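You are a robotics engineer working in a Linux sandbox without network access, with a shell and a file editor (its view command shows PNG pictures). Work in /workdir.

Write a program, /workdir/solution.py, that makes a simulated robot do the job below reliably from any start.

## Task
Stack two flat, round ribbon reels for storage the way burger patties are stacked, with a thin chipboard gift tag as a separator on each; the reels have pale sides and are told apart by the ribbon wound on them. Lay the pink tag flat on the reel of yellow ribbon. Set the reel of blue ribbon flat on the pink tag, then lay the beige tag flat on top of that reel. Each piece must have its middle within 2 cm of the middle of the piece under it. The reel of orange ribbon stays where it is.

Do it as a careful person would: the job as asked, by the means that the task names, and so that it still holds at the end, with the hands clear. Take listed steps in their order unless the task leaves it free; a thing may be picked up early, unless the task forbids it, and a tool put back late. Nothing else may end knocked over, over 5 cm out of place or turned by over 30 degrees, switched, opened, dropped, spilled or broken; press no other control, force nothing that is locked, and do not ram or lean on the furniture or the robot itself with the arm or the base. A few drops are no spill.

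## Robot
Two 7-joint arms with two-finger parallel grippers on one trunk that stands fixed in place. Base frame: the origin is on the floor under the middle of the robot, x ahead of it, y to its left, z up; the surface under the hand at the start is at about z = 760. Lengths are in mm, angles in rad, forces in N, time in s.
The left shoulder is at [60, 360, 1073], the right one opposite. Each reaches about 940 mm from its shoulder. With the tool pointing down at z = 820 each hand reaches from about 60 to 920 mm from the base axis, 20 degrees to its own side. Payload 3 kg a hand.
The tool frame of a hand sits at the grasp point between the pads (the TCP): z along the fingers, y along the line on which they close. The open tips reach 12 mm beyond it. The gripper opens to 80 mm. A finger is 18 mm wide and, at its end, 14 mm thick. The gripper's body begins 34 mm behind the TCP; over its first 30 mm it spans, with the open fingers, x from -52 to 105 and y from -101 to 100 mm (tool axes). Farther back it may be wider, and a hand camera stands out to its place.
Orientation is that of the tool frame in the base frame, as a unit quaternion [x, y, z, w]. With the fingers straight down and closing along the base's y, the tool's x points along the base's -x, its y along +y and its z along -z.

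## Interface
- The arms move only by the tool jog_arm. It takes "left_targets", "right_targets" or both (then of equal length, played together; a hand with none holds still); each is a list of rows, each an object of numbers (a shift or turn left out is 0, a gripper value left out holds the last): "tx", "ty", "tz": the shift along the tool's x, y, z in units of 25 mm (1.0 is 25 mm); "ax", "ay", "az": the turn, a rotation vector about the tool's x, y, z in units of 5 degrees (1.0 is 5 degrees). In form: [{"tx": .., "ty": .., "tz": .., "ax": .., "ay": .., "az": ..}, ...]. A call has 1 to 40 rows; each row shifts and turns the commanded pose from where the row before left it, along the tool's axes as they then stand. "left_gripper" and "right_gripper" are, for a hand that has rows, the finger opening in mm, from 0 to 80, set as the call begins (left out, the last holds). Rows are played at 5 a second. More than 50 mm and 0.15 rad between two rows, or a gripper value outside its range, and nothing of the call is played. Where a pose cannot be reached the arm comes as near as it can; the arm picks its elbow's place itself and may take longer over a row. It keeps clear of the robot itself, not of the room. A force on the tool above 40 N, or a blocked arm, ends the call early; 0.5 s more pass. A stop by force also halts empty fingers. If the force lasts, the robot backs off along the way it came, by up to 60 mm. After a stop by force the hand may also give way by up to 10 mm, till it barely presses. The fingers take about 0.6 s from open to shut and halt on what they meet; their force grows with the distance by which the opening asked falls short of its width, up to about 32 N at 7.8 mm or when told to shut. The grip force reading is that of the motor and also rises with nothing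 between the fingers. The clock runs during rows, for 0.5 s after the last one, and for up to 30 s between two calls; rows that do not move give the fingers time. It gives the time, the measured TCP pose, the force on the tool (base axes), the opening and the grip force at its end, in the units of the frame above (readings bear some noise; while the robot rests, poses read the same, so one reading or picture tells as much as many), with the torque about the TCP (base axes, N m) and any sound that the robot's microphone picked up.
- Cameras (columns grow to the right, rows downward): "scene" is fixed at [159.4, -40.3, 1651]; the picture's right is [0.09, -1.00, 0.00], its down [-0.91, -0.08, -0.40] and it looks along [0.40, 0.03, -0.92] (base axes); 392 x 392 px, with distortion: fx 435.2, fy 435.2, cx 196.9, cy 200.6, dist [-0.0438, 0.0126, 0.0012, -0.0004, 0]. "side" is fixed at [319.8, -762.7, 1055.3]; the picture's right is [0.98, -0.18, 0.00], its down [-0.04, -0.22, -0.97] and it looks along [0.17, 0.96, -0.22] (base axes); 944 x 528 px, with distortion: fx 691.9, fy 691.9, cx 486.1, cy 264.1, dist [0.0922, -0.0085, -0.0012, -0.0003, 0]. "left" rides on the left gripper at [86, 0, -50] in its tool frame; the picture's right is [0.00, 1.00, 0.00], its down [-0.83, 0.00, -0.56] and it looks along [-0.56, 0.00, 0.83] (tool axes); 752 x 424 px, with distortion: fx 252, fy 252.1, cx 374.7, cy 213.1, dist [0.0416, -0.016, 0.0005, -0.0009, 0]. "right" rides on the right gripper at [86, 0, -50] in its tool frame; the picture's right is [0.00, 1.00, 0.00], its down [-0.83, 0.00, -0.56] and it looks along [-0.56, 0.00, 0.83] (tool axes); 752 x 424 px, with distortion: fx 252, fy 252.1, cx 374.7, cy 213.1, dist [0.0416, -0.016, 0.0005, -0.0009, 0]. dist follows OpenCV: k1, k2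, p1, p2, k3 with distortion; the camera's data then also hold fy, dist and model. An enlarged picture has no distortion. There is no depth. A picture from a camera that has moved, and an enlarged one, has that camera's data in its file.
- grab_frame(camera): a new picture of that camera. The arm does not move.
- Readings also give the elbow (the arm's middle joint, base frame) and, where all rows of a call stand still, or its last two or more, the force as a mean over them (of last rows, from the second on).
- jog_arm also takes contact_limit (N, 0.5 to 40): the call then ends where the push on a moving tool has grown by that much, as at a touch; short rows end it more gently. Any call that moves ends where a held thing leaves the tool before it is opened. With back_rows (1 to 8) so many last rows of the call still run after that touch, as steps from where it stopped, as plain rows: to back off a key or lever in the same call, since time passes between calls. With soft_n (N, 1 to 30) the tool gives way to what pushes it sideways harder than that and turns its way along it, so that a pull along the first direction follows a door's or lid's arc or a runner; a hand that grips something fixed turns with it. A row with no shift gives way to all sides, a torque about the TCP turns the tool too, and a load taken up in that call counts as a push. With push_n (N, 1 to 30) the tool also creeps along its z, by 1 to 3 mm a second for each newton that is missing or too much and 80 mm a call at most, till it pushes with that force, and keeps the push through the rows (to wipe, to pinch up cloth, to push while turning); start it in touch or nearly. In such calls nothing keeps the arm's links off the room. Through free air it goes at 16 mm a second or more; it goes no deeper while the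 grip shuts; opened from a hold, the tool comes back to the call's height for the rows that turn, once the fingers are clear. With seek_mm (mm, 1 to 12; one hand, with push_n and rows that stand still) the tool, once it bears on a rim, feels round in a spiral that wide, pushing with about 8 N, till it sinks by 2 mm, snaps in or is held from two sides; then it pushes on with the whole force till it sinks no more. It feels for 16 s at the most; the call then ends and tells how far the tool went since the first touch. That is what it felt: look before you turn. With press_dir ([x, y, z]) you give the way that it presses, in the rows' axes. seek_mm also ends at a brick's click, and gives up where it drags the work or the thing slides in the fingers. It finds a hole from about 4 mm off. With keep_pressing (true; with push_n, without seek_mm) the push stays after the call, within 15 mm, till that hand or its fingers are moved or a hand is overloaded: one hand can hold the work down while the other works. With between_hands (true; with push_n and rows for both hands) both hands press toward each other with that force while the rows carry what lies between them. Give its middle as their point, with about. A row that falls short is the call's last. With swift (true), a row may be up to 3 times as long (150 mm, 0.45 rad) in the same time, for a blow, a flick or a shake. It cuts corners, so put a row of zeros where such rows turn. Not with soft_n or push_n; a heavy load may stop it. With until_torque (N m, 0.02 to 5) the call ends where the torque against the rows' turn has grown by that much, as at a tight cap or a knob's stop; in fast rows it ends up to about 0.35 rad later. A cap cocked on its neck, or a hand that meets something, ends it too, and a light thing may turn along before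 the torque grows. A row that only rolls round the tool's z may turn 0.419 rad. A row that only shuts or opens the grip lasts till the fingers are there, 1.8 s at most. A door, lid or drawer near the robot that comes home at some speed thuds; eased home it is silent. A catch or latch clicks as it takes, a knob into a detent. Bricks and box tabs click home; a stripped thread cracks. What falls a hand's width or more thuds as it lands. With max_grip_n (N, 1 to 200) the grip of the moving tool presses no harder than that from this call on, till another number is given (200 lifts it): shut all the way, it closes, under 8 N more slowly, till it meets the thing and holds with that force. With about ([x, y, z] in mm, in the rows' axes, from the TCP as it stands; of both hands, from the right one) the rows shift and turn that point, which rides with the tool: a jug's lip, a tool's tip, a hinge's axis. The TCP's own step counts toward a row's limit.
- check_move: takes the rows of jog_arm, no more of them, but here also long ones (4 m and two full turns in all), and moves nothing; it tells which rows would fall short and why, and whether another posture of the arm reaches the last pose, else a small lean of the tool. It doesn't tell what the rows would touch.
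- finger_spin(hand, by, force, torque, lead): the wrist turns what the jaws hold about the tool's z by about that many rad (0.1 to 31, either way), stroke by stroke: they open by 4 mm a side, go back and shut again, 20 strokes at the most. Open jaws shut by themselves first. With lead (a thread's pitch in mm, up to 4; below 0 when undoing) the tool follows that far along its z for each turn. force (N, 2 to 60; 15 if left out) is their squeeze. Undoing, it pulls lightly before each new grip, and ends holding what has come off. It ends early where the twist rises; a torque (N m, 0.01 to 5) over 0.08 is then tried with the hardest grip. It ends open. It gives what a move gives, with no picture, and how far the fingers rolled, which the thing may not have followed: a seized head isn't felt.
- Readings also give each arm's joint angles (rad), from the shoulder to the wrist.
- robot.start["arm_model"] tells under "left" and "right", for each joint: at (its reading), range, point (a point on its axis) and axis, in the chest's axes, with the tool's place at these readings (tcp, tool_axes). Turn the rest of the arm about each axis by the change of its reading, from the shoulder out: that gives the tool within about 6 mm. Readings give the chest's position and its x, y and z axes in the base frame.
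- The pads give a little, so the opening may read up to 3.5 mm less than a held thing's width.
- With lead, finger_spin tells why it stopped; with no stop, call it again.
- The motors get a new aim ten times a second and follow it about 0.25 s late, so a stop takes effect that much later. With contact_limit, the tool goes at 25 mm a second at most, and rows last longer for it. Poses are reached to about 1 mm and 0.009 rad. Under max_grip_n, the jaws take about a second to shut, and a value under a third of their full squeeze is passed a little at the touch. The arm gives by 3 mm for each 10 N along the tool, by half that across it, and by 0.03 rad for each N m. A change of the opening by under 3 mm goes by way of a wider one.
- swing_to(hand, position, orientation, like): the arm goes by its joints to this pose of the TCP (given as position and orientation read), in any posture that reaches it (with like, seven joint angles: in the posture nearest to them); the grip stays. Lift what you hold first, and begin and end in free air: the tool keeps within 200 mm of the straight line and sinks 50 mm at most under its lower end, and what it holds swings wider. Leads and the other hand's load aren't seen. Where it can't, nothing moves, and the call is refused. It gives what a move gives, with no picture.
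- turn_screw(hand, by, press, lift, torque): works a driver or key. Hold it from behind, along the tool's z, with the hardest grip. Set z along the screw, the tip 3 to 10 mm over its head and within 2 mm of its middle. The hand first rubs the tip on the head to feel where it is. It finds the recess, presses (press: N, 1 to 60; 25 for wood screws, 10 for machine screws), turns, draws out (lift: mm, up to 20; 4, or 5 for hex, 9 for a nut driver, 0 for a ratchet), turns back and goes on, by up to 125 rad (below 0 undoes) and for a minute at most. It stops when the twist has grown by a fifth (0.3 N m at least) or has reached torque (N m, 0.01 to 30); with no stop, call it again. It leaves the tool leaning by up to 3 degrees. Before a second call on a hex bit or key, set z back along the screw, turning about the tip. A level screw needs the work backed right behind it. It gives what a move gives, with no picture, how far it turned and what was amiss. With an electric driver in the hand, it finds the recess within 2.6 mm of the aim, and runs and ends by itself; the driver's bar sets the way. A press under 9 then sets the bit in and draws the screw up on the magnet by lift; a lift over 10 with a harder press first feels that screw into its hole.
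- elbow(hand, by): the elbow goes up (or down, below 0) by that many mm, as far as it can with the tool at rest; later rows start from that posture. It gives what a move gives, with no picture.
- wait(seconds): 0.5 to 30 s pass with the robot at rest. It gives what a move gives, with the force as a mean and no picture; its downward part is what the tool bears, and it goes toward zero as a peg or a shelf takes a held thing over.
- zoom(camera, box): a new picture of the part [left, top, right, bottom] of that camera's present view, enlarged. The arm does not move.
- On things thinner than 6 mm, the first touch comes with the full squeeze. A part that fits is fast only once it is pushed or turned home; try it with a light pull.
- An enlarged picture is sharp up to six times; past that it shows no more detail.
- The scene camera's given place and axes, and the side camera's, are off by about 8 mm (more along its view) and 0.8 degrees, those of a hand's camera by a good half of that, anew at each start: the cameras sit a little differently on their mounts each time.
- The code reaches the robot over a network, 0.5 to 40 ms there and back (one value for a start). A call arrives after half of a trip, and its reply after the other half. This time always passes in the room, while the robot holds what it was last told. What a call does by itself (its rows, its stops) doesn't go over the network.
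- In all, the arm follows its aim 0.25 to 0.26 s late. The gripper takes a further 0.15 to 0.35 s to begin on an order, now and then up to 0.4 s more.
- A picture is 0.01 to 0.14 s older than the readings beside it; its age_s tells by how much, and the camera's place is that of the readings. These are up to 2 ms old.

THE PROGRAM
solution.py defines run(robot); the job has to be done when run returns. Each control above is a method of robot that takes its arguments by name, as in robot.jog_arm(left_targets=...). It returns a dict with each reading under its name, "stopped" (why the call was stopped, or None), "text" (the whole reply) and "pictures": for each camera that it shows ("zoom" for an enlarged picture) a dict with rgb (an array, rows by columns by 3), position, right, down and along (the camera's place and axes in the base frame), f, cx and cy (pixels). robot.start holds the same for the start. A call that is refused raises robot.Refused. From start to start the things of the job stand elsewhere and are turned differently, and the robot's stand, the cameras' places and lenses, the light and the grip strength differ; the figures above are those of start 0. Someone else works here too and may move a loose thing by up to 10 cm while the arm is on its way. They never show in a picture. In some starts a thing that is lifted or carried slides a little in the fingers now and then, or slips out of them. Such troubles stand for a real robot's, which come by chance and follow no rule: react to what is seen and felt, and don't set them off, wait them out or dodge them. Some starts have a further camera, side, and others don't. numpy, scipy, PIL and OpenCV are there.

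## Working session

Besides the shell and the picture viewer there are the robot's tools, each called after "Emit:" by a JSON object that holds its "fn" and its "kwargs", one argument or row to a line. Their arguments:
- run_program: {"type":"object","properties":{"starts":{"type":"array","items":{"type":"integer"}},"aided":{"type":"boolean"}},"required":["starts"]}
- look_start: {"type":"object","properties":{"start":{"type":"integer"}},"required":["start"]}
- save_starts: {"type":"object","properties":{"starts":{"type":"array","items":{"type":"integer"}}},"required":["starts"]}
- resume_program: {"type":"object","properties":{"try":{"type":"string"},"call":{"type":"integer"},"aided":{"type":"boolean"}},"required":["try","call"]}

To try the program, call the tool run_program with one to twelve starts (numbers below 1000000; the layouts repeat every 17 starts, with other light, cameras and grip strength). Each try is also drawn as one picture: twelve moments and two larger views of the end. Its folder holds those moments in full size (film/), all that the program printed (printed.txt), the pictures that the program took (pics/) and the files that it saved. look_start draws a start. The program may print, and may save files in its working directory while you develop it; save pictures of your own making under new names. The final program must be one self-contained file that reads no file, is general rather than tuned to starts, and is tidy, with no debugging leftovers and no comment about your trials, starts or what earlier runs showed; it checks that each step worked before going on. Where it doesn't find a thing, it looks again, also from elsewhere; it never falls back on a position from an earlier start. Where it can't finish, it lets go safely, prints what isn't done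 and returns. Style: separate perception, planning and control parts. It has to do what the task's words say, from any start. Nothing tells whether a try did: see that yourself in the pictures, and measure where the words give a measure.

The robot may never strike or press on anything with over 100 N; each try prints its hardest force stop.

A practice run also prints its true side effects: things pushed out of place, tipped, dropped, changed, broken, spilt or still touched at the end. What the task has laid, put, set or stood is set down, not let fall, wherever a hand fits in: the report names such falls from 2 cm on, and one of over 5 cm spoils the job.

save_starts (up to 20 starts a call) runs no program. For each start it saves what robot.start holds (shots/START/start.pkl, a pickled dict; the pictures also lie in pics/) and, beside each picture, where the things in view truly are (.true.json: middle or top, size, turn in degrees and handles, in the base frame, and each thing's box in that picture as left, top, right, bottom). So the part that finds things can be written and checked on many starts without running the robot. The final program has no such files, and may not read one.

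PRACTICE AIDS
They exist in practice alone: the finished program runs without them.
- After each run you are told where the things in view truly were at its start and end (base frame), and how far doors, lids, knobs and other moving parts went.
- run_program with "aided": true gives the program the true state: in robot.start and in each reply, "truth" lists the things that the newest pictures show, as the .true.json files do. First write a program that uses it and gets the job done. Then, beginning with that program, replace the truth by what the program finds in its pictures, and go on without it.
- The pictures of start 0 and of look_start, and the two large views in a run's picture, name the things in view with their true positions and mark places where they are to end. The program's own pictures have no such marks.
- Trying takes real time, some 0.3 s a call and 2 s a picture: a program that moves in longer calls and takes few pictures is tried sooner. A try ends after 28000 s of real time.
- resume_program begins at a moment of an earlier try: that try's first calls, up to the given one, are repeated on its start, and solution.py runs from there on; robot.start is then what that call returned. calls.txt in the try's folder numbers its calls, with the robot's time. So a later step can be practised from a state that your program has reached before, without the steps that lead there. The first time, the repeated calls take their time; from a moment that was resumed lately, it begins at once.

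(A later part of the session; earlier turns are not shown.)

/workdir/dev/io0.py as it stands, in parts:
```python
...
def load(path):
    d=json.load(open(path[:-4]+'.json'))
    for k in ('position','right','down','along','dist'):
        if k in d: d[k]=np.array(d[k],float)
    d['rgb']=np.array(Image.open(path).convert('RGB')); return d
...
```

```bash
cd /workdir; cat dev/p4_job.py dev/p9_dbg.py dev/summ.py
```

```text
# ------------------------------------------------------------------ the job

STEPS = (("pink", "yellow"), ("blue", "pink"), ("beige", "blue"))
CENTRED = 10.0          # the task allows 20 mm; the rest is left for errors of measurement
FLAT = np.radians(7)
LOOK_HEIGHT = 62.0      # finger tips above the piece that is looked at
TRAVEL_HEIGHT = 75.0    # finger tips above the table when an empty hand goes elsewhere
REEL_GRIP_HEIGHT = 3.5  # finger tips above the underside of a reel that they hold
CLEARANCE = {"reel": 18.0, "tag": 7.0}      # under a carried piece; a reel can sag in the fingers
MAX_ROUNDS, MAX_VAIN_SURVEYS = 30, 3
SURVEY_POSES = (        # x, distance to the arm's own side, height above the table, yaw toward the middle
    (470, 250, 230, 0.0), (600, 120, 170, 0.0), (600, 400, 170, 0.0),
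    (440, 90, 170, 0.0), (440, 400, 170, 0.0), (580, 250, 230, 1.5))


class Job:
    def __init__(self, robot):
        self.refused = robot.Refused
        self.hands = [Hand(robot, "left"), Hand(robot, "right")]
        self.table = Table()
        self.table_felt = False
        self.crowded = set()    # tags that the fingers missed, though the map showed room for them

    def use(self, hand):
        for other in self.hands:
            if other is not hand:
                other.park(self.table.z)

    def best_hand(self, *places):
        return max(self.hands, key=lambda hand: min(hand.reach.margin(xy) for xy in places))

    # ---- finding things

    def find(self, view, known, half, lean_slack=0.003):
        """Look for a piece around its noted place, first at its noted height."""
        levels = sorted(self.table.levels(known.kind), key=lambda level: abs(level - known.bottom))
        return best_of(find_pieces(view, known.kind, square(known.xy, half), level, lean_slack).get(known.colour)
                       for level in levels)

    def note_beneath(self, view, piece):
        """Find the layers under a piece that lies raised; returns their colours."""
        table, seen = self.table, []
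        before, pink = table.pieces.get("yellow"), table.pieces.get("pink")
        for colour, bottom in zip(("yellow", "blue"), table.levels("reel")):
            if colour != piece.colour and bottom + THICKNESS["reel"] < piece.bottom + 10:
                reel = find_covered_reel(view, colour, piece.xy, bottom)
                if reel:
                    table.note(reel)
                    seen.append(colour)
        if "yellow" in seen and piece.colour != "pink" and before and pink and lies_on(pink, before) \
                and lies_on(piece, pink):
            table.note(replace(pink, top=pink.top + table.pieces["yellow"].top - before.top))
            seen.append("pink")
        return seen

    def take_in(self, views):
        """Note the pieces that some overviews show, trying the raised levels only while one is missing."""
        table, merits = self.table, {}
        reel_levels, tag_levels = table.levels("reel"), table.levels("tag")
        for kind, level in (("reel", reel_levels[0]), ("tag", tag_levels[0]), ("reel", reel_levels[1]),
                            ("tag", tag_levels[1]), ("tag", tag_levels[2])):
            for view in views:
                for colour, piece in find_pieces(view, kind, WORK_AREA, level).items():
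                    merit = piece.quality - 0.1 * view.pixel_size(piece.top)
                    if merit > merits.get(colour, -1) and (colour in merits or colour in table.unseen):
                        merits[colour] = merit
                        table.note(piece)
            for colour in merits:
                for view in sorted(views, key=lambda view: view.pixel_size(table.pieces[colour].top)):
                    if self.note_beneath(view, table.pieces[colour]):
                        break
            if not table.unseen:
                break

    def missing(self):
        """The pieces that the next step needs and that have not been seen."""
        return [colour for step in self.open_steps()[:1] for colour in step if colour in self.table.unseen]

    def search_near(self, colour):
        """Look closely, from three sides, where a piece was last known to be."""
        xy = self.table.pieces[colour].xy
        hand = self.best_hand(xy)
        for turn in (0.0, 2.0, -2.0):
            try:
                self.inspect(hand, colour, hand.reach.middle_yaw(xy) + turn)
                return
            except Setback:
                continue

    def survey(self):
        """Look over the table from above, and from more places while a needed piece is missing."""
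        table = self.table
        table.unseen = set(KIND)
        for index, (x, y, height, yaw) in enumerate(SURVEY_POSES):
            views = []
            for hand in self.hands:
                hand.rise_to(table.z + TRAVEL_HEIGHT)
            for hand in sorted(self.hands, key=lambda hand: hand.reach.sign * hand.tips[1]):
                if y < 200:
                    self.use(hand)
                hand.move((x, hand.reach.sign * y), table.z + height, -hand.reach.sign * yaw, opening=80.0)
                views.append(hand.look())
                table.clutter.update(views[-1], table.z)
            self.take_in(views)
            if index == 0:
                for colour in set(self.missing()) & set(table.pieces):
                    self.search_near(colour)
            if not self.missing():
                table.front = table.front or min(piece.xy[0] for piece in table.pieces.values())
                return True
        print("Not found: " + ", ".join(f"the {colour} {KIND[colour]}" for colour in self.missing()) + ".")
        return False

    def inspect(self, hand, colour, yaw):
        """Look at a piece from right above it, following it if it has been moved."""
        table = self.table
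        self.use(hand)
        for _ in range(4):
            known = table.pieces[colour]
            if hand.reach.margin(known.xy) < -10:
                raise Setback(f"the {colour} {known.kind} is out of the {hand.side} hand's reach")
            hand.rise_to(table.z + LOOK_HEIGHT)
            hand.move(known.xy, max(known.top[2], table.z) + LOOK_HEIGHT, yaw, opening=OPENING[known.kind])
            view = hand.look()
            piece = self.find(view, known, 170, lean_slack=0.05)
            for support in table.reels_near(known.xy, colour):
                if piece is None or piece.quality < 0.78:
                    piece = best_of([piece, find_leaning(view, colour, known.xy, support)])
            if piece is None:
                raise Setback(f"the {colour} {known.kind} is not where it was last seen")
            table.note(piece)
            table.clutter.update(view, table.z)
            if np.linalg.norm(piece.top - known.top) < 16 or piece.tilt > 2 * FLAT:
                return piece
        raise Setback(f"the {colour} {KIND[colour]} does not keep still")

    def calibrate(self, hand, piece):
        """Find the camera's mounting error: it turns with the hand, while the piece does not."""
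        yaw = hand.yaw
        way = 1 if yaw < hand.reach.middle_yaw(piece.xy) else -1
        equations, places, heights = [], [], []
        for turn in (0.0, 1.1, 2.2):
            if turn:
                piece = self.inspect(hand, piece.colour, yaw + way * turn)
            equations.append(np.hstack([np.eye(2), -hand.rotation.as_matrix()[:2, :2]]))
            places.append(piece.xy)
            heights.append(piece.bottom - self.table.level_of(piece))
        equations, places = np.vstack(equations), np.concatenate(places)
        solution = np.linalg.lstsq(equations, places, rcond=None)[0]
        if np.abs(equations @ solution - places).max() < 1.0 and np.linalg.norm(solution[2:]) < 20:
            hand.camera_error += [*solution[2:], np.mean(heights)]
            hand.calibrated_on.add(piece.kind)
            self.table.note(replace(piece, top=np.append(solution[:2], piece.top[2] - np.mean(heights))))

    def check_layer(self, hand, colour, base):
        """Look at the piece just laid from above, and at what it lies on from aside."""
        piece = self.inspect(hand, colour, hand.yaw)
        for yaw in [hand.yaw, *(hand.reach.middle_yaw(piece.xy) + np.array([0.0, 1.4, -1.4]))]:
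            xy = piece.xy - 80 * heading(yaw)
            if hand.reach.allows(yaw, xy):
                hand.move(xy, yaw=yaw)
                if {base, "yellow"} <= set(self.note_beneath(hand.look(), piece)):
                    return
        raise Setback(f"could not see what the {colour} {KIND[colour]} lies on")

    # ---- making a piece fit to be grasped

    def push_flat(self, hand, piece):
        """Push a leaning piece sideways until it slides off its support."""
        table = self.table
        supports = table.reels_near(piece.xy, piece.colour)
        if not supports:
            return
        start, end, yaw = table.sweep_line(piece, supports[0], hand.reach)
        hand.move(start, yaw=yaw, opening=0.0)
        hand.lower_to(table.z - 5)
        hand.ease_off()
        hand.sweep(end)
        table.note(replace(piece, top=np.append(end + 0.3 * (end - start), table.z + THICKNESS[piece.kind])))
        raise Setback(f"the {piece.colour} {piece.kind} was leaning and has been pushed aside")

    def slide_clear(self, hand, tag):
        """Press on a tag and draw it to where both fingers fit beside it."""
        table = self.table
        place = table.slide_goal(tag, hand.reach, least=25.0 if tag.colour in self.crowded else 5.0)
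        if place is None:
            raise Setback(f"there is no room to take hold of the {tag.colour} tag")
        self.crowded.discard(tag.colour)
        yaw = hand.yaw
        for reel in table.reels_near(tag.xy, tag.colour)[:1]:       # the fingers' narrow side toward it
            yaw = hand.reach.either_way(bearing(reel.xy - tag.xy), tag.xy)
        hand.move(tag.xy, yaw=yaw)
        hand.set_opening(8.0)
        hand.move(z=tag.top[2] + 24)
        if hand.lower_to(tag.top[2] - 8) and hand.tips[2] < tag.top[2] + 8:
            hand.drag(1.2 * (place - tag.xy))
            table.note(replace(tag, top=np.append(place, tag.top[2])))

    def line_up(self, hand, piece):
        """Bring the open fingers to just above a piece, centred on it."""
        yaw = hand.yaw + (wrap(2 * (piece.yaw - hand.yaw)) / 2 if piece.kind == "tag" else 0.0)
        for _ in range(4):
            hand.move(piece.xy, self.table.level_of(piece) + THICKNESS["reel"] + 6, yaw)
            if piece.kind == "tag" or abs(turned(hand.tips[:2] - piece.xy, -yaw)[1]) < 0.7:
                break

    def approach(self, hand, colour, goal):
        """Leave the hand just above a piece that lies flat and free, and was there a moment ago."""
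        table, doubted = self.table, None
        for _ in range(10):
            piece = self.inspect(hand, colour, table.grasp_yaw(table.pieces[colour], hand.reach, goal))
            if piece.tilt > FLAT:
                self.push_flat(hand, piece)
            if piece.kind not in hand.calibrated_on:
                self.calibrate(hand, piece)
            elif piece.kind == "tag" and table.level_of(piece) == table.z \
                    and (colour in self.crowded or not table.has_finger_room(piece)):
                self.slide_clear(hand, piece)
            elif piece.kind == "tag" or abs(table.grasp_yaw(piece, hand.reach, goal) - hand.yaw) < 0.3 or doubted:
                self.line_up(hand, piece)
                if is_still_there(hand.look(), piece) or (doubted and np.linalg.norm(doubted.xy - piece.xy) < 2):
                    return piece
                doubted = piece
        raise Setback(f"found no way to take hold of the {colour} {KIND[colour]}")

    # ---- carrying

    def pick(self, hand, colour, goal):
        """Take hold of a piece; returns it as it lay and the tips' height above its underside."""
        table = self.table
        piece = self.approach(hand, colour, goal)
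        level = table.level_of(piece)
        if piece.kind == "reel":
            if hand.lower_to(level + REEL_GRIP_HEIGHT) and hand.tips[2] > level + REEL_GRIP_HEIGHT + 4:
                hand.calibrated_on.discard("reel")
                raise Setback(f"a finger was stopped on its way down beside the {colour} reel")
            hand.grip(colour)
        elif level > table.z:       # on a reel, where there may be nothing under the tips
            if hand.lower_to(level + 0.4):
                hand.jog([row((0, 0, -0.6))])
            hand.grip(colour)
        else:
            self.crowded.add(colour)
            if not hand.lower_to(level - 10) or hand.tips[2] > level + 10:
                raise Setback(f"the fingers did not come down on the table beside the {colour} tag")
            hand.grip(colour)
            self.crowded.discard(colour)
            level = hand.tips[2]
            if not self.table_felt:
                table.z, self.table_felt = level, True
        return piece, hand.tips[2] - level

    def set_down(self, hand, xy, level, grip_height):
        """Lower the held piece until it rests at about the given level, and let go."""
        colour = hand.holding
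        hand.move(xy, step=35.0)
        touched = hand.lower_to(level + grip_height - 6)
        hand.check_grip()
        if not touched:
            raise Setback(f"the {colour} {KIND[colour]} met nothing to rest on")
        if KIND[colour] == "tag":
            hand.ease_off()
        hand.release()

    def carry_to_table(self, hand, colour, xy):
        table = self.table
        piece, grip_height = self.pick(hand, colour, xy)
        under = max(table.highest_top(piece.xy, xy, colour), table.z + 5)
        hand.rise_to(under + CLEARANCE[piece.kind] + grip_height, step=12.0)
        self.set_down(hand, xy, table.z, grip_height)
        table.note(replace(piece, top=np.append(xy, table.z + THICKNESS[piece.kind]), lean=(0.0, 0.0)))

    def carry_onto(self, hand, colour, base):
        """Take a piece, look once more at both from beside the target, and lay it on the middle."""
        table = self.table
        piece, grip_height = self.pick(hand, colour, table.pieces[base].xy)
        target, grip_yaw = table.pieces[base], hand.yaw
        level = table.level_of(target) + THICKNESS[target.kind]
        pose = table.peek_pose(piece, target, hand.reach, grip_yaw)
        if pose is None:
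            raise Setback(f"the {base} {target.kind} is out of the {hand.side} hand's reach")
        hand.rise_to(max(level, table.z + THICKNESS["reel"]) + CLEARANCE[piece.kind] + grip_height, step=12.0)
        hand.move(pose[0], yaw=pose[1])

        view = hand.look()
        held = find_pieces(view, piece.kind, square(hand.tips[:2], 110), hand.tips[2] - grip_height, 0.1).get(colour)
        target = self.find(view, target, 110)
        if target is None or hand.reach.margin(target.xy) < -5 or abs(target.top[2] - level) > 10:
            raise Setback(f"the {base} {KIND[base]} is not where it was last seen")
        table.note(target)
        offset = np.zeros(2)
        if held:    # it may have slid or tipped in the fingers
            offset = held.xy - hand.tips[:2]
            hanging = hand.tips[2] - held.bottom + np.sin(held.tilt) * REEL_RADIUS
            hand.rise_to(level + CLEARANCE[piece.kind] + hanging, step=12.0)
        self.set_down(hand, target.xy - offset, level, grip_height)
        table.note(replace(piece, top=np.append(target.xy, level + THICKNESS[piece.kind]),
                           yaw=piece.yaw + hand.yaw - grip_yaw))
        self.check_layer(hand, colour, base)

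    def put_back(self, hand):
        """Set what a hand still holds down on a free part of the table near where it came from."""
        table = self.table
        known = table.pieces[hand.holding]
        piece = replace(known, yaw=hand.yaw)
        place = table.nearest_free_place(piece, piece.xy, lambda xy: hand.reach.margin(xy) > 10, margin=5.0)
        place = piece.xy if place is None else place
        under = max(table.highest_top(hand.tips[:2], place, piece.colour), table.z + THICKNESS["reel"])
        hand.rise_to(under + CLEARANCE[piece.kind] + REEL_GRIP_HEIGHT, step=12.0)
        table.note(replace(piece, top=np.append(place, table.z + THICKNESS[piece.kind])))
        self.set_down(hand, place, table.z, 0.0)

    def empty_hands(self):
        for hand in self.hands:
            if hand.holding:
                self.attempt(self.put_back, hand)
            if hand.holding:    # it could not be taken back, so it is set down where it is
                hand.lower_to(self.table.z - 6)
                hand.release()

    # ---- the order of work

    def is_done(self, colour, base):
        if {colour, base} & self.table.unseen:
            return False
        piece, under = self.table.pieces[colour], self.table.pieces[base]
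        return np.linalg.norm(piece.xy - under.xy) < CENTRED and abs(piece.bottom - under.top[2]) < 9 \
            and piece.tilt < FLAT

    def open_steps(self):
        done = [self.is_done(*step) for step in STEPS] + [False]
        return STEPS[done.index(False):]

    def work_on(self, colour, base):
        """Do the next carry that brings a piece onto its base."""
        table = self.table
        piece, target = table.pieces[colour], table.pieces[base]
        in_the_way = [other for other in table.others(colour, base, "orange", *table.unseen)
                      if lies_on(other, piece) or lies_on(other, target)]
        hand = self.best_hand(piece.xy, target.xy)
        if in_the_way:
            piece = max(in_the_way, key=lambda other: other.top[2])
            near = piece.xy
        elif min(hand.reach.margin(piece.xy), hand.reach.margin(target.xy)) > 5:
            self.carry_onto(hand, colour, base)
            return
        else:       # no arm reaches both, so the piece changes hands by way of the table
            near = np.array([table.front + 40, 0.0])
        place = table.nearest_free_place(
            piece, near, lambda xy: all(each.reach.margin(xy) > 25 for each in self.hands), margin=20.0)
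        if place is None:
            raise Setback(f"there is no free place for the {piece.colour} {piece.kind}")
        self.carry_to_table(self.best_hand(piece.xy), piece.colour, place)

    def attempt(self, action, *arguments):
        """Run an action; returns its result (True if it has none), or False after a setback."""
        try:
            return action(*arguments) is not False
        except (Setback, self.refused) as setback:
            print(f"Setback: {setback}.")
            if isinstance(setback, Slip):
                known = self.table.pieces[setback.colour]
                self.table.pieces[setback.colour] = replace(
                    known, top=np.append(setback.tips[:2], self.table.z + THICKNESS[known.kind] + 10))
            self.table.unseen = set(KIND)
            return False

    def run(self):
        """Work until the stack stands; returns the steps that are not done."""
        vain_surveys = 0
        for _ in range(MAX_ROUNDS):
            if self.missing():
                vain_surveys = 0 if self.attempt(self.survey) else vain_surveys + 1
            if not self.open_steps() or vain_surveys == MAX_VAIN_SURVEYS:
                break
            if not self.missing():
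                self.attempt(self.work_on, *self.open_steps()[0])
                self.empty_hands()
        missing = self.open_steps()
        for hand in sorted(self.hands, key=lambda hand: -hand.reach.sign * hand.tips[1]):
            self.attempt(hand.park, self.table.z)
        return missing


def run(robot):
    missing = Job(robot).run()
    for colour, base in missing:
        print(f"Not done: the {colour} {KIND[colour]} is not seen lying centred on the {base} {KIND[base]}.")
    if not missing:
        print("Done: yellow reel, pink tag, blue reel and beige tag are stacked.")

# ---- DEV ONLY
np.set_printoptions(precision=1, suppress=True, linewidth=220)
def _fmt(x):
    if isinstance(x, Piece): return f"<{x.colour} {x.top} y{np.degrees(x.yaw):.0f} t{np.degrees(x.tilt):.1f} q{x.quality:.2f}>"
    if isinstance(x, Hand): return x.side
    if isinstance(x, View): return 'view'
    if isinstance(x, (tuple, list)): return '(' + ','.join(map(_fmt, x)) + ')'
    if isinstance(x, dict): return '{' + ','.join(map(_fmt, x.values())) + '}'
    if isinstance(x, float): return f'{x:.2f}'
    return str(x)
_T = {}
def _trace(cls, name, pre=False):
    f = getattr(cls, name)
    def g(self, *a, **k):
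        if pre: print('>>', name, _fmt(a))
        r = f(self, *a, **k)
        if not pre and (r or name != 'note_beneath'): print('  ', name, _fmt([x for x in a if not isinstance(x, (View,)) and not (isinstance(x,tuple) and len(x)==4)]), '->', _fmt(r))
        if name == 'calibrate': print('     camera_error', a[0].camera_error)
        if name == 'survey': print('     ', _fmt(self.table.pieces))
        if name == 'note_beneath' and r: print('     ', _fmt([self.table.pieces[c] for c in r]))
        return r
    setattr(cls, name, g)
for _n in ('inspect', 'calibrate', 'survey', 'note_beneath'): _trace(Job, _n)
for _n in ('carry_onto', 'carry_to_table', 'slide_clear', 'set_down', 'check_layer', 'push_flat', 'put_back', 'search_near'): _trace(Job, _n, True)
_jog = Hand.jog
def _j(self, rows, opening=None, **o):
    r = _jog(self, rows, opening, **o)
    th = {tuple(t['centre']) + (t['yaw'], t['tilt']) for t in self.reading.get('truth', []) if 'reel' in t['name'] or 'tag' in t['name']}
    new = [tuple(int(v) for v in t) for t in th - _T.get('last', set())]
    _T['last'] = th
    print(f"      t{self.reading['t']} {self.side[0]} n{len(rows)} {self.tips} y{np.degrees(self.yaw):.0f} w{self.width} f{self.reading[self.side+'_finger_force']}", ''.join(k[0] for k in o), ('touch' if 'as much as was asked' in r else r) if r else '', 'TRUE %s' % new if new else '')
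    return r
Hand.jog = _j
_fp = find_pieces
def find_pieces(view, kind, area, bottom, lean_slack=0.003):
    r = _fp(view, kind, area, bottom, lean_slack)
    if lean_slack == 0.1: print('   held', _fmt(r))
    if lean_slack == 0.003 and area[1] - area[0] < 221: print('   target', bottom, _fmt(r))
    return r
_ist = is_still_there
def is_still_there(view, piece):
    r = _ist(view, piece); print('   still_there', r, _fmt(fit_outline(view, piece))); return r
_fl = find_leaning
def find_leaning(*a):
    r = _fl(*a); print('   leaning', _fmt(r)); return r
import sys,re,glob
for d in sorted(sum([glob.glob(f'runs/{p}_start*') for p in sys.argv[1:]],[])):
    L=open(d+'/printed.txt').read().splitlines()
    print('==',d,open(d+'/calls.txt').read().splitlines()[-1])
    for l in L:
        if re.search(r'Setback|Not |Done|Error|Traceback|slide_clear|push_flat|put_back|search_near|carry_to_table|still_there False|leaning|held \{\}|limit',l): print('   ',l[:200])
```

```bash
cd /workdir; python3 dev/summ.py 006 | awk '{print substr($0,1,160)}' | uniq -c | head -150
```

```text
      1 == runs/006_start13 188 920.5 s jog_arm
      1     Setback: could not see what the blue reel lies on.
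      1     Setback: the beige tag slipped out of the fingers.
      1     >> search_near (pink)
      6        leaning None
      1     Not found: the pink tag.
      1     >> search_near (pink)
      6        leaning None
      1     Not found: the pink tag.
      1     >> search_near (pink)
      6        leaning None
      1     Not found: the pink tag.
      1     Not done: the pink tag is not seen lying centred on the yellow reel.
      1     Not done: the blue reel is not seen lying centred on the pink tag.
      1     Not done: the beige tag is not seen lying centred on the blue reel.
      1 == runs/006_start14 141 257.3 s jog_arm
      4     Setback: the fingers closed to 70 mm, not on the blue reel.
      1     Done: yellow reel, pink tag, blue reel and beige tag are stacked.
      1 == runs/006_start2 131 264.5 s jog_arm
      2     Setback: the pink tag slipped out of the fingers.
      1     Setback: the beige tag slipped out of the fingers.
      1     Done: yellow reel, pink tag, blue reel and beige tag are stacked.
      1 == runs/006_start4 87 169.6 s jog_arm
      1     Setback: could not see what the blue reel lies on.
      1     Done: yellow reel, pink tag, blue reel and beige tag are stacked.
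      1 == runs/006_start6 457 1121.2 s jog_arm
     30     Setback: the fingers closed to 0 mm, not on the pink tag.
      1     Not done: the pink tag is not seen lying centred on the yellow reel.
      1     Not done: the blue reel is not seen lying centred on the pink tag.
      1     Not done: the beige tag is not seen lying centred on the blue reel.
      1 == runs/006_start8 490 892.3 s jog_arm
      3     Setback: the fingers closed to 70 mm, not on the blue reel.
      1     Setback: the fingers closed to 69 mm, not on the blue reel.
     25     Setback: the fingers closed to 70 mm, not on the blue reel.
      1     Not done: the pink tag is not seen lying centred on the yellow reel.
      1     Not done: the blue reel is not seen lying centred on the pink tag.
      1     Not done: the beige tag is not seen lying centred on the blue reel.
```

```bash
cd /workdir; head -130 runs/006_start8/printed.txt | cut -c1-220
```

```text
      t2.4 r n9 [ 467.9 -249.7  989.5] y0 w79.8 f0.2   TRUE [(527, 316, 761, -90, 0), (459, 393, 761, -90, 0), (537, -34, 769, 117, 0), (591, -202, 769, 5, 0), (615, -370, 769, -90, 0)]
      t4.2 l n6 [471.4 249.6 987.8] y0 w79.9 f0.0   
   survey () -> True
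      {<orange [ 616.  -372.6  775.1] y0 t0.0 q1.00>,<yellow [539.  -36.1 778. ] y-0 t0.1 q1.00>,<blue [ 592.7 -204.   776.1] y-0 t0.0 q1.00>,<beige [459.2 388.  767. ] y270 t0.1 q1.00>,<pink [528.9 311.3 765.6] y270 t0.
>> carry_onto (left,pink,yellow)
      t12.8 r n11 [ 430.9 -541.8  991.3] y0 w79.8 f0.2   
      t17.3 l n20 [527.9 312.8 830.9] y-90 w66.3 f0.0   
   inspect (left,pink,-1.57) -> <pink [523.  313.9 767.6] y270 t0.6 q1.00>
      t22.0 l n14 [522.3 313.5 828.3] y-27 w66.3 f0.0   
   inspect (left,pink,-0.47) -> <pink [525.5 311.6 767.6] y270 t0.4 q1.00>
      t26.6 l n14 [526.  311.7 830.1] y37 w66.3 f0.1   
   inspect (left,pink,0.63) -> <pink [529.2 313.2 767.5] y270 t0.4 q1.00>
   calibrate (left,<pink [523.  313.9 767.6] y270 t0.6 q1.00>) -> None
     camera_error [1.2 3.3 5.4]
      t33.8 l n27 [526.1 314.  823.4] y-90 w66.3 f0.0   
   inspect (left,pink,-1.57) -> <pink [526.3 315.3 762.4] y270 t0.5 q0.99>
      t36.3 l n3 [526.6 315.  787. ] y-90 w66.3 f0.1   
   still_there True <pink [526.4 315.6 762.5] y270 t0.5 q1.00>
      t40.1 l n19 [527.3 315.3 759.9] y-90 w66.3 f0.1 c touch 
      t42.2 l n1 [526.7 316.  759.9] y-90 w55.0 f12.5 m  
      t42.9 l n1 [526.7 316.  759.9] y-90 w55.0 f13.0   
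      t44.5 l n5 [526.5 315.9 786.4] y-90 w55.0 f12.9   TRUE [(527, 316, 787, -90, 0)]
      t49.4 l n22 [507.4  54.5 789.1] y-190 w55.0 f12.2   TRUE [(507, 54, 790, 170, 0)]
   held {<pink [508.4  52.4 792.2] y170 t0.8 q0.95>}
   target 759.9 {<yellow [536.9 -35.7 780.1] y0 t0.1 q0.92>}
>> set_down (left,[535.9 -33.5],779.90,0.00)
      t51.9 l n5 [537.2 -34.7 787.4] y-190 w55.0 f12.6   TRUE [(537, -35, 788, 170, 0)]
      t53.8 l n7 [534.6 -32.7 779.9] y-190 w55.0 f12.3 c touch TRUE [(536, -34, 769, 117, 0), (535, -33, 781, 170, 0)]
      t54.5 l n1 [534.5 -33.1 781.1] y-190 w55.0 f12.4   TRUE [(535, -33, 782, 170, 0)]
      t55.6 l n1 [534.5 -33.  781.1] y-190 w66.4 f0.1 m  TRUE [(535, -33, 781, 170, 0)]
      t57.3 l n6 [535.3 -31.7 805. ] y-190 w66.4 f0.0   
>> check_layer (left,pink,yellow)
      t58.4 l n3 [534.9 -32.5 821.4] y-190 w66.4 f0.0   
      t59.5 l n3 [537.7 -34.5 844.6] y-190 w66.4 f0.0   
   inspect (left,pink,-3.32) -> <pink [534.9 -34.4 782.7] y170 t0.8 q0.99>
      t61.7 l n4 [612.5 -49.  844. ] y-190 w66.4 f0.0   
   note_beneath (<pink [534.9 -34.4 782.7] y170 t0.8 q0.99>) -> (yellow)
      (<yellow [535.9 -35.4 779.9] y0 t0.0 q0.76>)
>> carry_onto (right,blue,pink)
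      t70.3 l n40 [428.8 539.2 989.8] y0 w79.9 f0.1   
      t73.8 r n15 [ 592.5 -203.9  837.6] y26 w79.8 f0.1   
   inspect (right,blue,0.45) -> <blue [ 592.9 -202.8  775.7] y0 t0.2 q1.00>
      t77.6 r n14 [ 593.2 -202.3  837.9] y89 w79.8 f0.0   
   inspect (right,blue,1.55) -> <blue [ 591.8 -201.7  776.1] y0 t0.7 q1.00>
      t81.4 r n14 [ 591.7 -203.2  839. ] y152 w79.8 f0.0   
   inspect (right,blue,2.65) -> <blue [ 589.4 -201.5  775. ] y-0 t1.4 q0.98>
   calibrate (right,<blue [ 592.9 -202.8  775.7] y0 t0.2 q1.00>) -> None
     camera_error [ 1.8  0.7 -4.3]
      t87.9 r n27 [ 591.8 -202.8  841. ] y26 w79.8 f0.1   
   inspect (right,blue,0.45) -> <blue [ 590.9 -203.2  780.2] y0 t0.4 q1.00>
      t89.6 r n3 [ 588.5 -201.5  784.6] y26 w79.8 f0.0   
      t90.7 r n3 [ 591.4 -204.2  785.8] y26 w79.8 f0.0   
      t91.8 r n3 [ 592.7 -202.6  785.9] y26 w79.8 f0.0   
   still_there True <blue [ 591.  -203.   780.5] y0 t0.4 q1.00>
      t95.0 r n12 [ 592.7 -203.6  763.8] y26 w79.8 f0.0 c  
      t96.5 r n1 [ 592.6 -203.6  763.7] y26 w69.9 f16.6 m  TRUE [(592, -204, 770, 4, 0)]
      t97.2 r n1 [ 592.7 -203.6  763.8] y26 w69.9 f17.3   
      t98.3 r n1 [ 592.7 -203.5  763.8] y26 w80.0 f0.1 m  TRUE [(592, -204, 769, 4, 0)]
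      t100.0 r n6 [ 592.2 -203.8  787. ] y26 w80.0 f0.0   
Setback: the fingers closed to 70 mm, not on the blue reel.
      t101.1 r n3 [ 593.4 -202.1  836.2] y26 w80.0 f0.0   
      t103.2 r n8 [ 464.6 -251.1  989.7] y-0 w80.0 f0.1   
      t106.0 l n11 [471.5 248.7 987.6] y0 w79.9 f0.0   
   note_beneath (<pink [535.5 -32.9 783.3] y169 t0.0 q0.84>) -> (yellow)
      (<yellow [537.5 -32.9 779.9] y0 t0.0 q0.84>)
   survey () -> True
      {<orange [ 614.5 -371.8  778.9] y-0 t0.0 q1.00>,<yellow [537.5 -32.9 779.9] y0 t0.0 q0.84>,<blue [ 591.5 -205.1  780.4] y-0 t0.0 q1.00>,<beige [458.1 391.1 762.1] y270 t0.1 q1.00>,<pink [535.5 -32.9 783.3] y169 t0.
>> carry_onto (right,blue,pink)
      t114.7 l n11 [431.6 541.3 991.6] y0 w79.9 f0.2   
      t116.8 r n8 [ 595.2 -205.2  840.8] y26 w80.0 f0.0   
   inspect (right,blue,0.45) -> <blue [ 592.1 -204.8  779.8] y0 t0.3 q1.00>
      t118.5 r n3 [ 592.7 -204.3  784.1] y26 w80.0 f0.0   
   still_there True <blue [ 591.7 -205.3  780.5] y0 t0.4 q0.98>
      t121.3 r n11 [ 592.3 -205.7  766.6] y26 w80.0 f0.0 c  
      t123.0 r n1 [ 592.3 -205.7  766.5] y26 w69.9 f17.7 m  TRUE [(592, -206, 770, 3, 0)]
      t123.8 r n1 [ 592.4 -205.7  766.5] y26 w69.9 f17.9   
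      t124.9 r n1 [ 592.4 -205.7  766.5] y26 w80.0 f0.0 m  TRUE [(592, -206, 769, 3, 0)]
      t126.6 r n6 [ 593.4 -203.9  790.1] y26 w80.0 f0.0   
Setback: the fingers closed to 70 mm, not on the blue reel.
      t127.7 r n3 [ 592.7 -206.7  835. ] y26 w80.0 f0.2   
      t129.8 r n8 [ 470.6 -247.1  986.5] y0 w80.0 f0.1   
      t132.6 l n11 [467.7 249.8 991.6] y-0 w79.9 f0.1   
   note_beneath (<pink [535.3 -33.1 783.4] y169 t0.0 q0.88>) -> (yellow)
      (<yellow [538.3 -33.1 779.9] y0 t0.0 q0.84>)
   survey () -> True
      {<orange [ 614.1 -371.7  779.2] y0 t0.1 q1.00>,<yellow [538.3 -33.1 779.9] y0 t0.0 q0.84>,<blue [ 592.5 -206.7  779.9] y0 t0.0 q1.00>,<beige [458.1 391.2 761.8] y270 t0.1 q1.00>,<pink [535.3 -33.1 783.4] y169 t0.0 
>> carry_onto (right,blue,pink)
      t141.9 l n11 [428.  541.5 990.4] y-0 w79.9 f0.1   
      t144.0 r n8 [ 592.5 -206.4  846.2] y25 w80.0 f0.1   
   inspect (right,blue,0.44) -> <blue [ 592.5 -206.7  780.1] y0 t0.4 q1.00>
      t145.8 r n4 [ 593.9 -206.9  785.4] y26 w80.0 f0.0   
      t146.8 r n3 [ 591.  -206.   786.2] y25 w80.0 f0.1   
      t148.0 r n3 [ 591.5 -207.3  785.9] y25 w80.0 f0.1   
   still_there True <blue [ 592.4 -206.6  780.4] y-0 t0.3 q1.00>
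      t151.0 r n12 [ 591.8 -206.6  761.9] y25 w80.0 f0.1 c  
      t152.7 r n1 [ 591.8 -206.5  761.9] y25 w70.0 f17.2 m  TRUE [(593, -206, 770, 3, 0)]
      t153.4 r n1 [ 591.8 -206.5  761.9] y25 w70.0 f17.6   
      t154.3 r n1 [ 591.8 -206.4  761.9] y25 w80.1 f0.1 m  TRUE [(593, -206, 769, 3, 0)]
      t156.0 r n6 [ 590.9 -206.7  786.6] y25 w80.1 f0.1   
Setback: the fingers closed to 70 mm, not on the blue reel.
      t157.1 r n3 [ 591.9 -206.5  834.3] y25 w80.1 f0.0   
      t159.2 r n8 [ 468.2 -250.1  989.6] y0 w80.1 f0.1   
      t162.1 l n11 [473.2 247.5 987.7] y-0 w79.9 f0.0   
   note_beneath (<pink [535.7 -32.9 783.1] y169 t0.0 q0.88>) -> (yellow)
      (<yellow [537.7 -32.9 779.9] y0 t0.0 q0.85>)
   survey () -> True
      {<orange [ 614.4 -371.7  779. ] y0 t0.1 q1.00>,<yellow [537.7 -32.9 779.9] y0 t0.0 q0.85>,<blue [ 592.8 -207.1  780. ] y0 t0.0 q1.00>,<beige [458.  391.3 761.8] y270 t0.1 q1.00>,<pink [535.7 -32.9 783.1] y169 t0.0 
>> carry_onto (right,blue,pink)
      t171.2 l n11 [428.9 542.1 989.5] y-0 w79.9 f0.1   
      t173.3 r n8 [ 594.8 -208.6  841.1] y25 w80.1 f0.0   
   inspect (right,blue,0.44) -> <blue [ 592.7 -207.2  780. ] y-0 t0.3 q1.00>
      t175.0 r n3 [ 592.1 -207.2  785.1] y25 w80.1 f0.0   
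   still_there True <blue [ 592.6 -207.4  780.7] y-0 t0.3 q1.00>
      t177.8 r n11 [ 592.7 -206.6  763.7] y25 w80.1 f0.0 c  
      t179.3 r n1 [ 592.2 -206.8  763.8] y25 w69.4 f16.8 m  TRUE [(592, -207, 769, 3, 0)]
      t180.0 r n1 [ 592.2 -206.8  763.8] y25 w69.4 f16.9   
      t181.1 r n1 [ 592.2 -206.8  763.8] y25 w79.9 f0.1 m  
      t182.8 r n6 [ 591.7 -206.6  787.6] y25 w79.9 f0.0   
Setback: the fingers closed to 69 mm, not on the blue reel.
      t183.9 r n3 [ 591.6 -210.1  834.6] y25 w79.9 f0.1   
      t186.1 r n8 [ 470.2 -246.5  990.5] y-0 w79.9 f0.1   
      t188.8 l n11 [470.8 249.1 991.4] y-0 w79.9 f0.2   
   note_beneath (<pink [535.6 -33.1 782.9] y169 t0.0 q0.84>) -> (yellow)
      (<yellow [537.6 -33.1 779.9] y0 t0.0 q0.82>)
   survey () -> True
      {<orange [ 614.2 -371.7  779. ] y-0 t0.0 q0.97>,<yellow [537.6 -33.1 779.9] y0 t0.0 q0.82>,<blue [ 592.5 -207.8  779.7] y0 t0.0 q1.00>,<beige [457.9 391.  761.9] y270 t0.1 q1.00>,<pink [535.6 -33.1 782.9] y169 t0.0
>> carry_onto (right,blue,pink)
      t197.2 l n11 [428.5 541.3 987.8] y-0 w79.9 f0.0   
      t199.3 r n8 [ 593.3 -208.3  841.7] y25 w79.9 f0.1   
   inspect (right,blue,0.44) -> <blue [ 592.  -207.4  780.1] y0 t0.4 q1.00>
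```

```bash
cd /workdir; ls shots/8 shots/8/pics; python3 - <<'E'
import json,glob
for n in range(37):
    fs=glob.glob(f'shots/{n}/**/*.true.json',recursive=True)
    d={}
    for f in fs:
        j=json.load(open(f))
        L=j if isinstance(j,list) else j.get('things',j)
        for t in L:
            if 'reel' in t['name'] or 'tag' in t['name']: d[t['name']]=t.get('size')
    print(n,{k[:14]:v for k,v in sorted(d.items())})
E
```

```text
shots/8:
pics
start.pkl

shots/8/pics:
000_left.json
000_left.png
000_left.true.json
000_right.json
000_right.png
000_right.true.json
000_scene.json
000_scene.png
000_scene.true.json
000_side.json
000_side.png
000_side.true.json
0 {'chipboard gift': [88.0, 56.0, 2.0], 'ribbon reel': [76.0, 76.0, 20.0]}
1 {'chipboard gift': [88.0, 56.0, 2.0], 'ribbon reel': [76.0, 76.0, 20.0]}
2 {'chipboard gift': [88.0, 56.0, 2.0], 'ribbon reel': [76.0, 76.0, 20.0]}
3 {'chipboard gift': [88.0, 56.0, 2.0], 'ribbon reel': [76.0, 76.0, 20.0]}
4 {'chipboard gift': [88.0, 56.0, 2.0], 'ribbon reel': [76.0, 76.0, 20.0]}
5 {'chipboard gift': [88.0, 56.0, 2.0], 'ribbon reel': [76.0, 76.0, 20.0]}
6 {'chipboard gift': [88.0, 56.0, 2.0], 'ribbon reel': [76.0, 76.0, 20.0]}
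7 {'chipboard gift': [88.0, 56.0, 2.0], 'ribbon reel': [76.0, 76.0, 20.0]}
8 {'chipboard gift': [88.0, 56.0, 2.0], 'ribbon reel': [76.0, 76.0, 20.0]}
9 {'chipboard gift': [88.0, 56.0, 2.0], 'ribbon reel': [76.0, 76.0, 20.0]}
10 {'chipboard gift': [88.0, 56.0, 2.0], 'ribbon reel': [76.0, 76.0, 20.0]}
11 {'chipboard gift': [88.0, 56.0, 2.0], 'ribbon reel': [76.0, 76.0, 20.0]}
12 {'chipboard gift': [88.0, 56.0, 2.0], 'ribbon reel': [76.0, 76.0, 20.0]}
13 {'chipboard gift': [88.0, 56.0, 2.0], 'ribbon reel': [76.0, 76.0, 20.0]}
14 {'chipboard gift': [88.0, 56.0, 2.0], 'ribbon reel': [76.0, 76.0, 20.0]}
15 {'chipboard gift': [88.0, 56.0, 2.0], 'ribbon reel': [76.0, 76.0, 20.0]}
16 {'chipboard gift': [88.0, 56.0, 2.0], 'ribbon reel': [76.0, 76.0, 20.0]}
17 {'chipboard gift': [88.0, 56.0, 2.0], 'ribbon reel': [76.0, 76.0, 20.0]}
18 {'chipboard gift': [88.0, 56.0, 2.0], 'ribbon reel': [76.0, 76.0, 20.0]}
19 {'chipboard gift': [88.0, 56.0, 2.0], 'ribbon reel': [76.0, 76.0, 20.0]}
20 {'chipboard gift': [88.0, 56.0, 2.0], 'ribbon reel': [76.0, 76.0, 20.0]}
21 {'chipboard gift': [88.0, 56.0, 2.0], 'ribbon reel': [76.0, 76.0, 20.0]}
22 {'chipboard gift': [88.0, 56.0, 2.0], 'ribbon reel': [76.0, 76.0, 20.0]}
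23 {'chipboard gift': [88.0, 56.0, 2.0], 'ribbon reel': [76.0, 76.0, 20.0]}
24 {'chipboard gift': [88.0, 56.0, 2.0], 'ribbon reel': [76.0, 76.0, 20.0]}
25 {'chipboard gift': [88.0, 56.0, 2.0], 'ribbon reel': [76.0, 76.0, 20.0]}
26 {'chipboard gift': [88.0, 56.0, 2.0], 'ribbon reel': [76.0, 76.0, 20.0]}
27 {'chipboard gift': [88.0, 56.0, 2.0], 'ribbon reel': [76.0, 76.0, 20.0]}
28 {'chipboard gift': [88.0, 56.0, 2.0], 'ribbon reel': [76.0, 76.0, 20.0]}
29 {'chipboard gift': [88.0, 56.0, 2.0], 'ribbon reel': [76.0, 76.0, 20.0]}
30 {'chipboard gift': [88.0, 56.0, 2.0], 'ribbon reel': [76.0, 76.0, 20.0]}
31 {'chipboard gift': [88.0, 56.0, 2.0], 'ribbon reel': [76.0, 76.0, 20.0]}
32 {'chipboard gift': [88.0, 56.0, 2.0], 'ribbon reel': [76.0, 76.0, 20.0]}
33 {'chipboard gift': [88.0, 56.0, 2.0], 'ribbon reel': [76.0, 76.0, 20.0]}
34 {'chipboard gift': [88.0, 56.0, 2.0], 'ribbon reel': [76.0, 76.0, 20.0]}
35 {'chipboard gift': [88.0, 56.0, 2.0], 'ribbon reel': [76.0, 76.0, 20.0]}
36 {'chipboard gift': [88.0, 56.0, 2.0], 'ribbon reel': [76.0, 76.0, 20.0]}
```

```bash
cd /workdir; grep -n -B8 -A3 "closed to 70" runs/006_start14/printed.txt | cut -c1-200 | head -70; grep -n -A40 "closed to 70" runs/006_start14/printed.txt | cut -c1-200 | tail -42
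```

```text
50-   inspect (right,blue,0.34) -> <blue [ 490.2 -270.9  780.4] y0 t0.3 q1.00>
51-      t83.2 r n3 [ 490.5 -271.   786.3] y20 w80.2 f0.1   
52-   still_there True <blue [ 489.7 -270.6  780.7] y-0 t0.5 q0.96>
53-      t86.3 r n12 [ 489.8 -271.4  764. ] y20 w80.2 f0.0 c  
54-      t87.8 r n1 [ 489.8 -271.5  764. ] y20 w70.0 f17.3 m  
55-      t88.5 r n1 [ 489.8 -271.5  764. ] y20 w70.0 f17.1   
56-      t89.7 r n1 [ 489.8 -271.5  764. ] y20 w79.9 f0.0 m  
57-      t91.4 r n6 [ 490.4 -270.8  787.8] y20 w79.9 f0.1   
58:Setback: the fingers closed to 70 mm, not on the blue reel.
59-      t92.5 r n3 [ 490.7 -271.4  834.5] y20 w79.9 f0.1   
60-      t94.4 r n7 [ 469.4 -249.3  990.5] y-0 w79.9 f0.1   
61-      t97.3 l n11 [470.9 249.3 987.6] y-0 w80.0 f0.1   
--
69-   inspect (right,blue,0.33) -> <blue [ 490.  -271.   780.3] y0 t0.4 q1.00>
70-      t109.7 r n3 [ 490.9 -271.1  786.1] y19 w79.9 f0.1   
71-   still_there True <blue [ 489.6 -270.7  781. ] y-0 t0.5 q0.96>
72-      t112.9 r n12 [ 491.2 -271.3  763. ] y19 w79.9 f0.0 c  
73-      t114.4 r n1 [ 491.2 -271.3  762.9] y19 w69.8 f17.8 m  TRUE [(491, -271, 770, 87, 0)]
74-      t115.1 r n1 [ 491.3 -271.2  762.9] y19 w69.8 f18.1   
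75-      t116.2 r n1 [ 491.3 -271.3  762.9] y19 w80.1 f0.0 m  TRUE [(491, -271, 769, 87, 0)]
76-      t117.9 r n6 [ 490.8 -271.2  786.8] y19 w80.1 f0.0   
77:Setback: the fingers closed to 70 mm, not on the blue reel.
78-      t119.1 r n3 [ 490.4 -271.   835.3] y19 w80.1 f0.0   
79-      t121.0 r n7 [ 469.5 -250.8  989.4] y0 w80.1 f0.2   
80-      t123.9 l n11 [469.1 248.4 989.3] y0 w80.0 f0.0   
--
88-   inspect (right,blue,0.33) -> <blue [ 490.3 -271.3  780.5] y0 t0.4 q1.00>
89-      t136.3 r n3 [ 490.  -271.7  786.3] y19 w80.1 f0.2   
90-   still_there True <blue [ 489.8 -271.   781.1] y-0 t0.6 q0.96>
91-      t139.4 r n12 [ 490.5 -272.   763.3] y19 w80.1 f0.1 c  
92-      t141.2 r n1 [ 490.5 -272.   763. ] y19 w69.5 f17.6 m  TRUE [(491, -272, 770, 87, 0)]
93-      t141.9 r n1 [ 490.6 -272.   763.1] y19 w69.5 f17.6   
94-      t143.0 r n1 [ 490.6 -272.   763.1] y19 w80.0 f0.1 m  TRUE [(491, -272, 769, 87, 0)]
95-      t144.7 r n6 [ 490.5 -271.9  787.8] y19 w80.0 f0.1   
96:Setback: the fingers closed to 70 mm, not on the blue reel.
97-      t145.8 r n3 [ 491.4 -271.4  834.8] y19 w80.0 f0.1   
98-      t147.8 r n7 [ 469.4 -250.7  989.8] y-0 w80.0 f0.1   
99-      t150.7 l n11 [467.6 249.8 990. ] y-0 w80.0 f0.0   
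--
108-      t163.8 r n3 [ 490.7 -272.   785.9] y19 w80.0 f0.0   
109-      t165.0 r n3 [ 489.7 -271.3  786.1] y19 w80.0 f0.2   
110-   still_there True <blue [ 490.  -271.1  780.7] y0 t0.5 q0.98>
111-      t168.0 r n12 [ 489.6 -271.2  763.4] y19 w80.0 f0.2 c  
112-      t169.5 r n1 [ 489.6 -271.4  763.3] y19 w69.9 f17.9 m  TRUE [(491, -271, 770, 87, 0)]
113-      t170.3 r n1 [ 489.6 -271.4  763.3] y19 w69.9 f17.6   
114-      t171.2 r n1 [ 489.6 -271.4  763.3] y19 w80.0 f0.1 m  TRUE [(491, -271, 769, 87, 0)]
115-      t172.9 r n6 [ 489.6 -271.7  786.4] y19 w80.0 f0.1   
116:Setback: the fingers closed to 70 mm, not on the blue reel.
117-      t174.0 r n3 [ 489.4 -270.4  835.7] y19 w80.0 f0.0   
118-      t175.9 r n7 [ 469.9 -249.5  989.6] y0 w80.0 f0.1   
119-      t178.8 l n11 [471.7 249.5 991. ] y0 w80.0 f0.0   
115-      t172.9 r n6 [ 489.6 -271.7  786.4] y19 w80.0 f0.1   
116:Setback: the fingers closed to 70 mm, not on the blue reel.
117-      t174.0 r n3 [ 489.4 -270.4  835.7] y19 w80.0 f0.0   
118-      t175.9 r n7 [ 469.9 -249.5  989.6] y0 w80.0 f0.1   
119-      t178.8 l n11 [471.7 249.5 991. ] y0 w80.0 f0.0   
120-   note_beneath (<pink [ 463.9 -158.   783.2] y350 t0.0 q0.94>) -> (yellow)
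121-      (<yellow [ 463.9 -159.   779.9] y0 t0.0 q0.75>)
122-   survey () -> True
123-      {<yellow [ 463.9 -159.   779.9] y0 t0.0 q0.75>,<blue [ 490.7 -272.4  780.2] y-0 t0.0 q1.00>,<orange [ 613.7 -371.   782.8] y-0 t0.1 q1.00>,<pink [ 463.9 -158.   783.2] y350 t0.0 q0.94>,<beig
124->> carry_onto (right,blue,pink)
125-      t186.9 l n11 [429.2 540.2 989.9] y0 w80.0 f0.1   
126-      t188.8 r n7 [ 490.1 -273.   842. ] y19 w80.0 f0.1   
127-   inspect (right,blue,0.33) -> <blue [ 490.1 -270.9  780.4] y-0 t0.3 q1.00>
128-      t191.4 r n8 [ 490.5 -270.9  841.9] y49 w80.0 f0.0   
129-   inspect (right,blue,0.86) -> <blue [ 490.1 -270.7  780.3] y-0 t0.3 q1.00>
130-      t193.0 r n3 [ 489.6 -271.9  787.1] y49 w80.0 f0.1   
131-   still_there True <blue [ 489.5 -271.1  781.1] y0 t0.5 q0.99>
132-      t196.1 r n12 [ 490.3 -271.   763.3] y49 w80.0 f0.1 c  
133-      t197.3 r n1 [ 490.3 -271.1  763.2] y49 w74.9 f18.2 m  TRUE [(491, -271, 770, 86, 0)]
134-      t198.0 r n1 [ 490.3 -271.1  763.2] y49 w74.9 f17.5   
135-      t199.9 r n7 [ 490.  -271.   802.9] y49 w74.9 f17.8   TRUE [(490, -270, 809, 86, 1)]
136-      t203.5 r n14 [ 495.1 -249.7  802.7] y-11 w74.9 f18.3   TRUE [(496, -250, 809, 26, 0)]
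137-   held {<blue [ 494.7 -248.7  821.2] y-0 t0.7 q0.90>}
138-   target 779.9 {<pink [ 464.7 -155.2  782.1] y350 t0.1 q0.87>}
139->> set_down (right,[ 465.1 -156.2],782.10,3.30)
140-      t206.4 r n6 [ 464.7 -156.2  804.3] y-10 w74.9 f17.7   TRUE [(465, -156, 811, 27, 1)]
141-      t209.2 r n13 [ 464.3 -156.3  785.2] y-10 w74.9 f18.0 c touch TRUE [(465, -156, 792, 27, 1)]
142-      t210.2 r n1 [ 464.2 -156.3  785.1] y-10 w80.1 f0.0 m  TRUE [(465, -156, 792, 27, 0)]
143-      t211.9 r n6 [ 464.9 -155.9  809.3] y-10 w80.1 f0.1   
144->> check_layer (right,blue,pink)
145-      t213.0 r n3 [ 465.  -156.2  821.6] y-11 w80.1 f0.1   
146-      t214.1 r n3 [ 463.9 -155.5  864.4] y-11 w80.1 f0.1   
147-   inspect (right,blue,-0.18) -> <blue [ 464.5 -156.3  801.7] y-0 t1.4 q0.92>
148-      t216.1 r n4 [ 386.5 -141.9  863.9] y-10 w80.1 f0.0   
149-   note_beneath (<blue [ 464.5 -156.3  801.7] y-0 t1.4 q0.92>) -> (yellow,pink)
150-      (<yellow [ 463.5 -156.3  779.9] y0 t0.0 q0.55>,<pink [ 464.3 -152.5  782.1] y350 t0.1 q0.87>)
151->> carry_onto (left,beige,blue)
152-      t219.7 r n15 [ 429.6 -539.9  988.8] y-0 w80.1 f0.1   
153-      t224.3 l n20 [547.6 440.1 821.9] y-90 w66.1 f0.0   
154-   inspect (left,beige,-1.57) -> <beige [547.5 439.8 762.3] y270 t0.3 q1.00>
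155-      t226.2 l n3 [547.4 439.8 786.3] y-90 w66.1 f0.1   
156-   still_there True <beige [547.5 439.5 762.5] y270 t0.2 q1.00>
```

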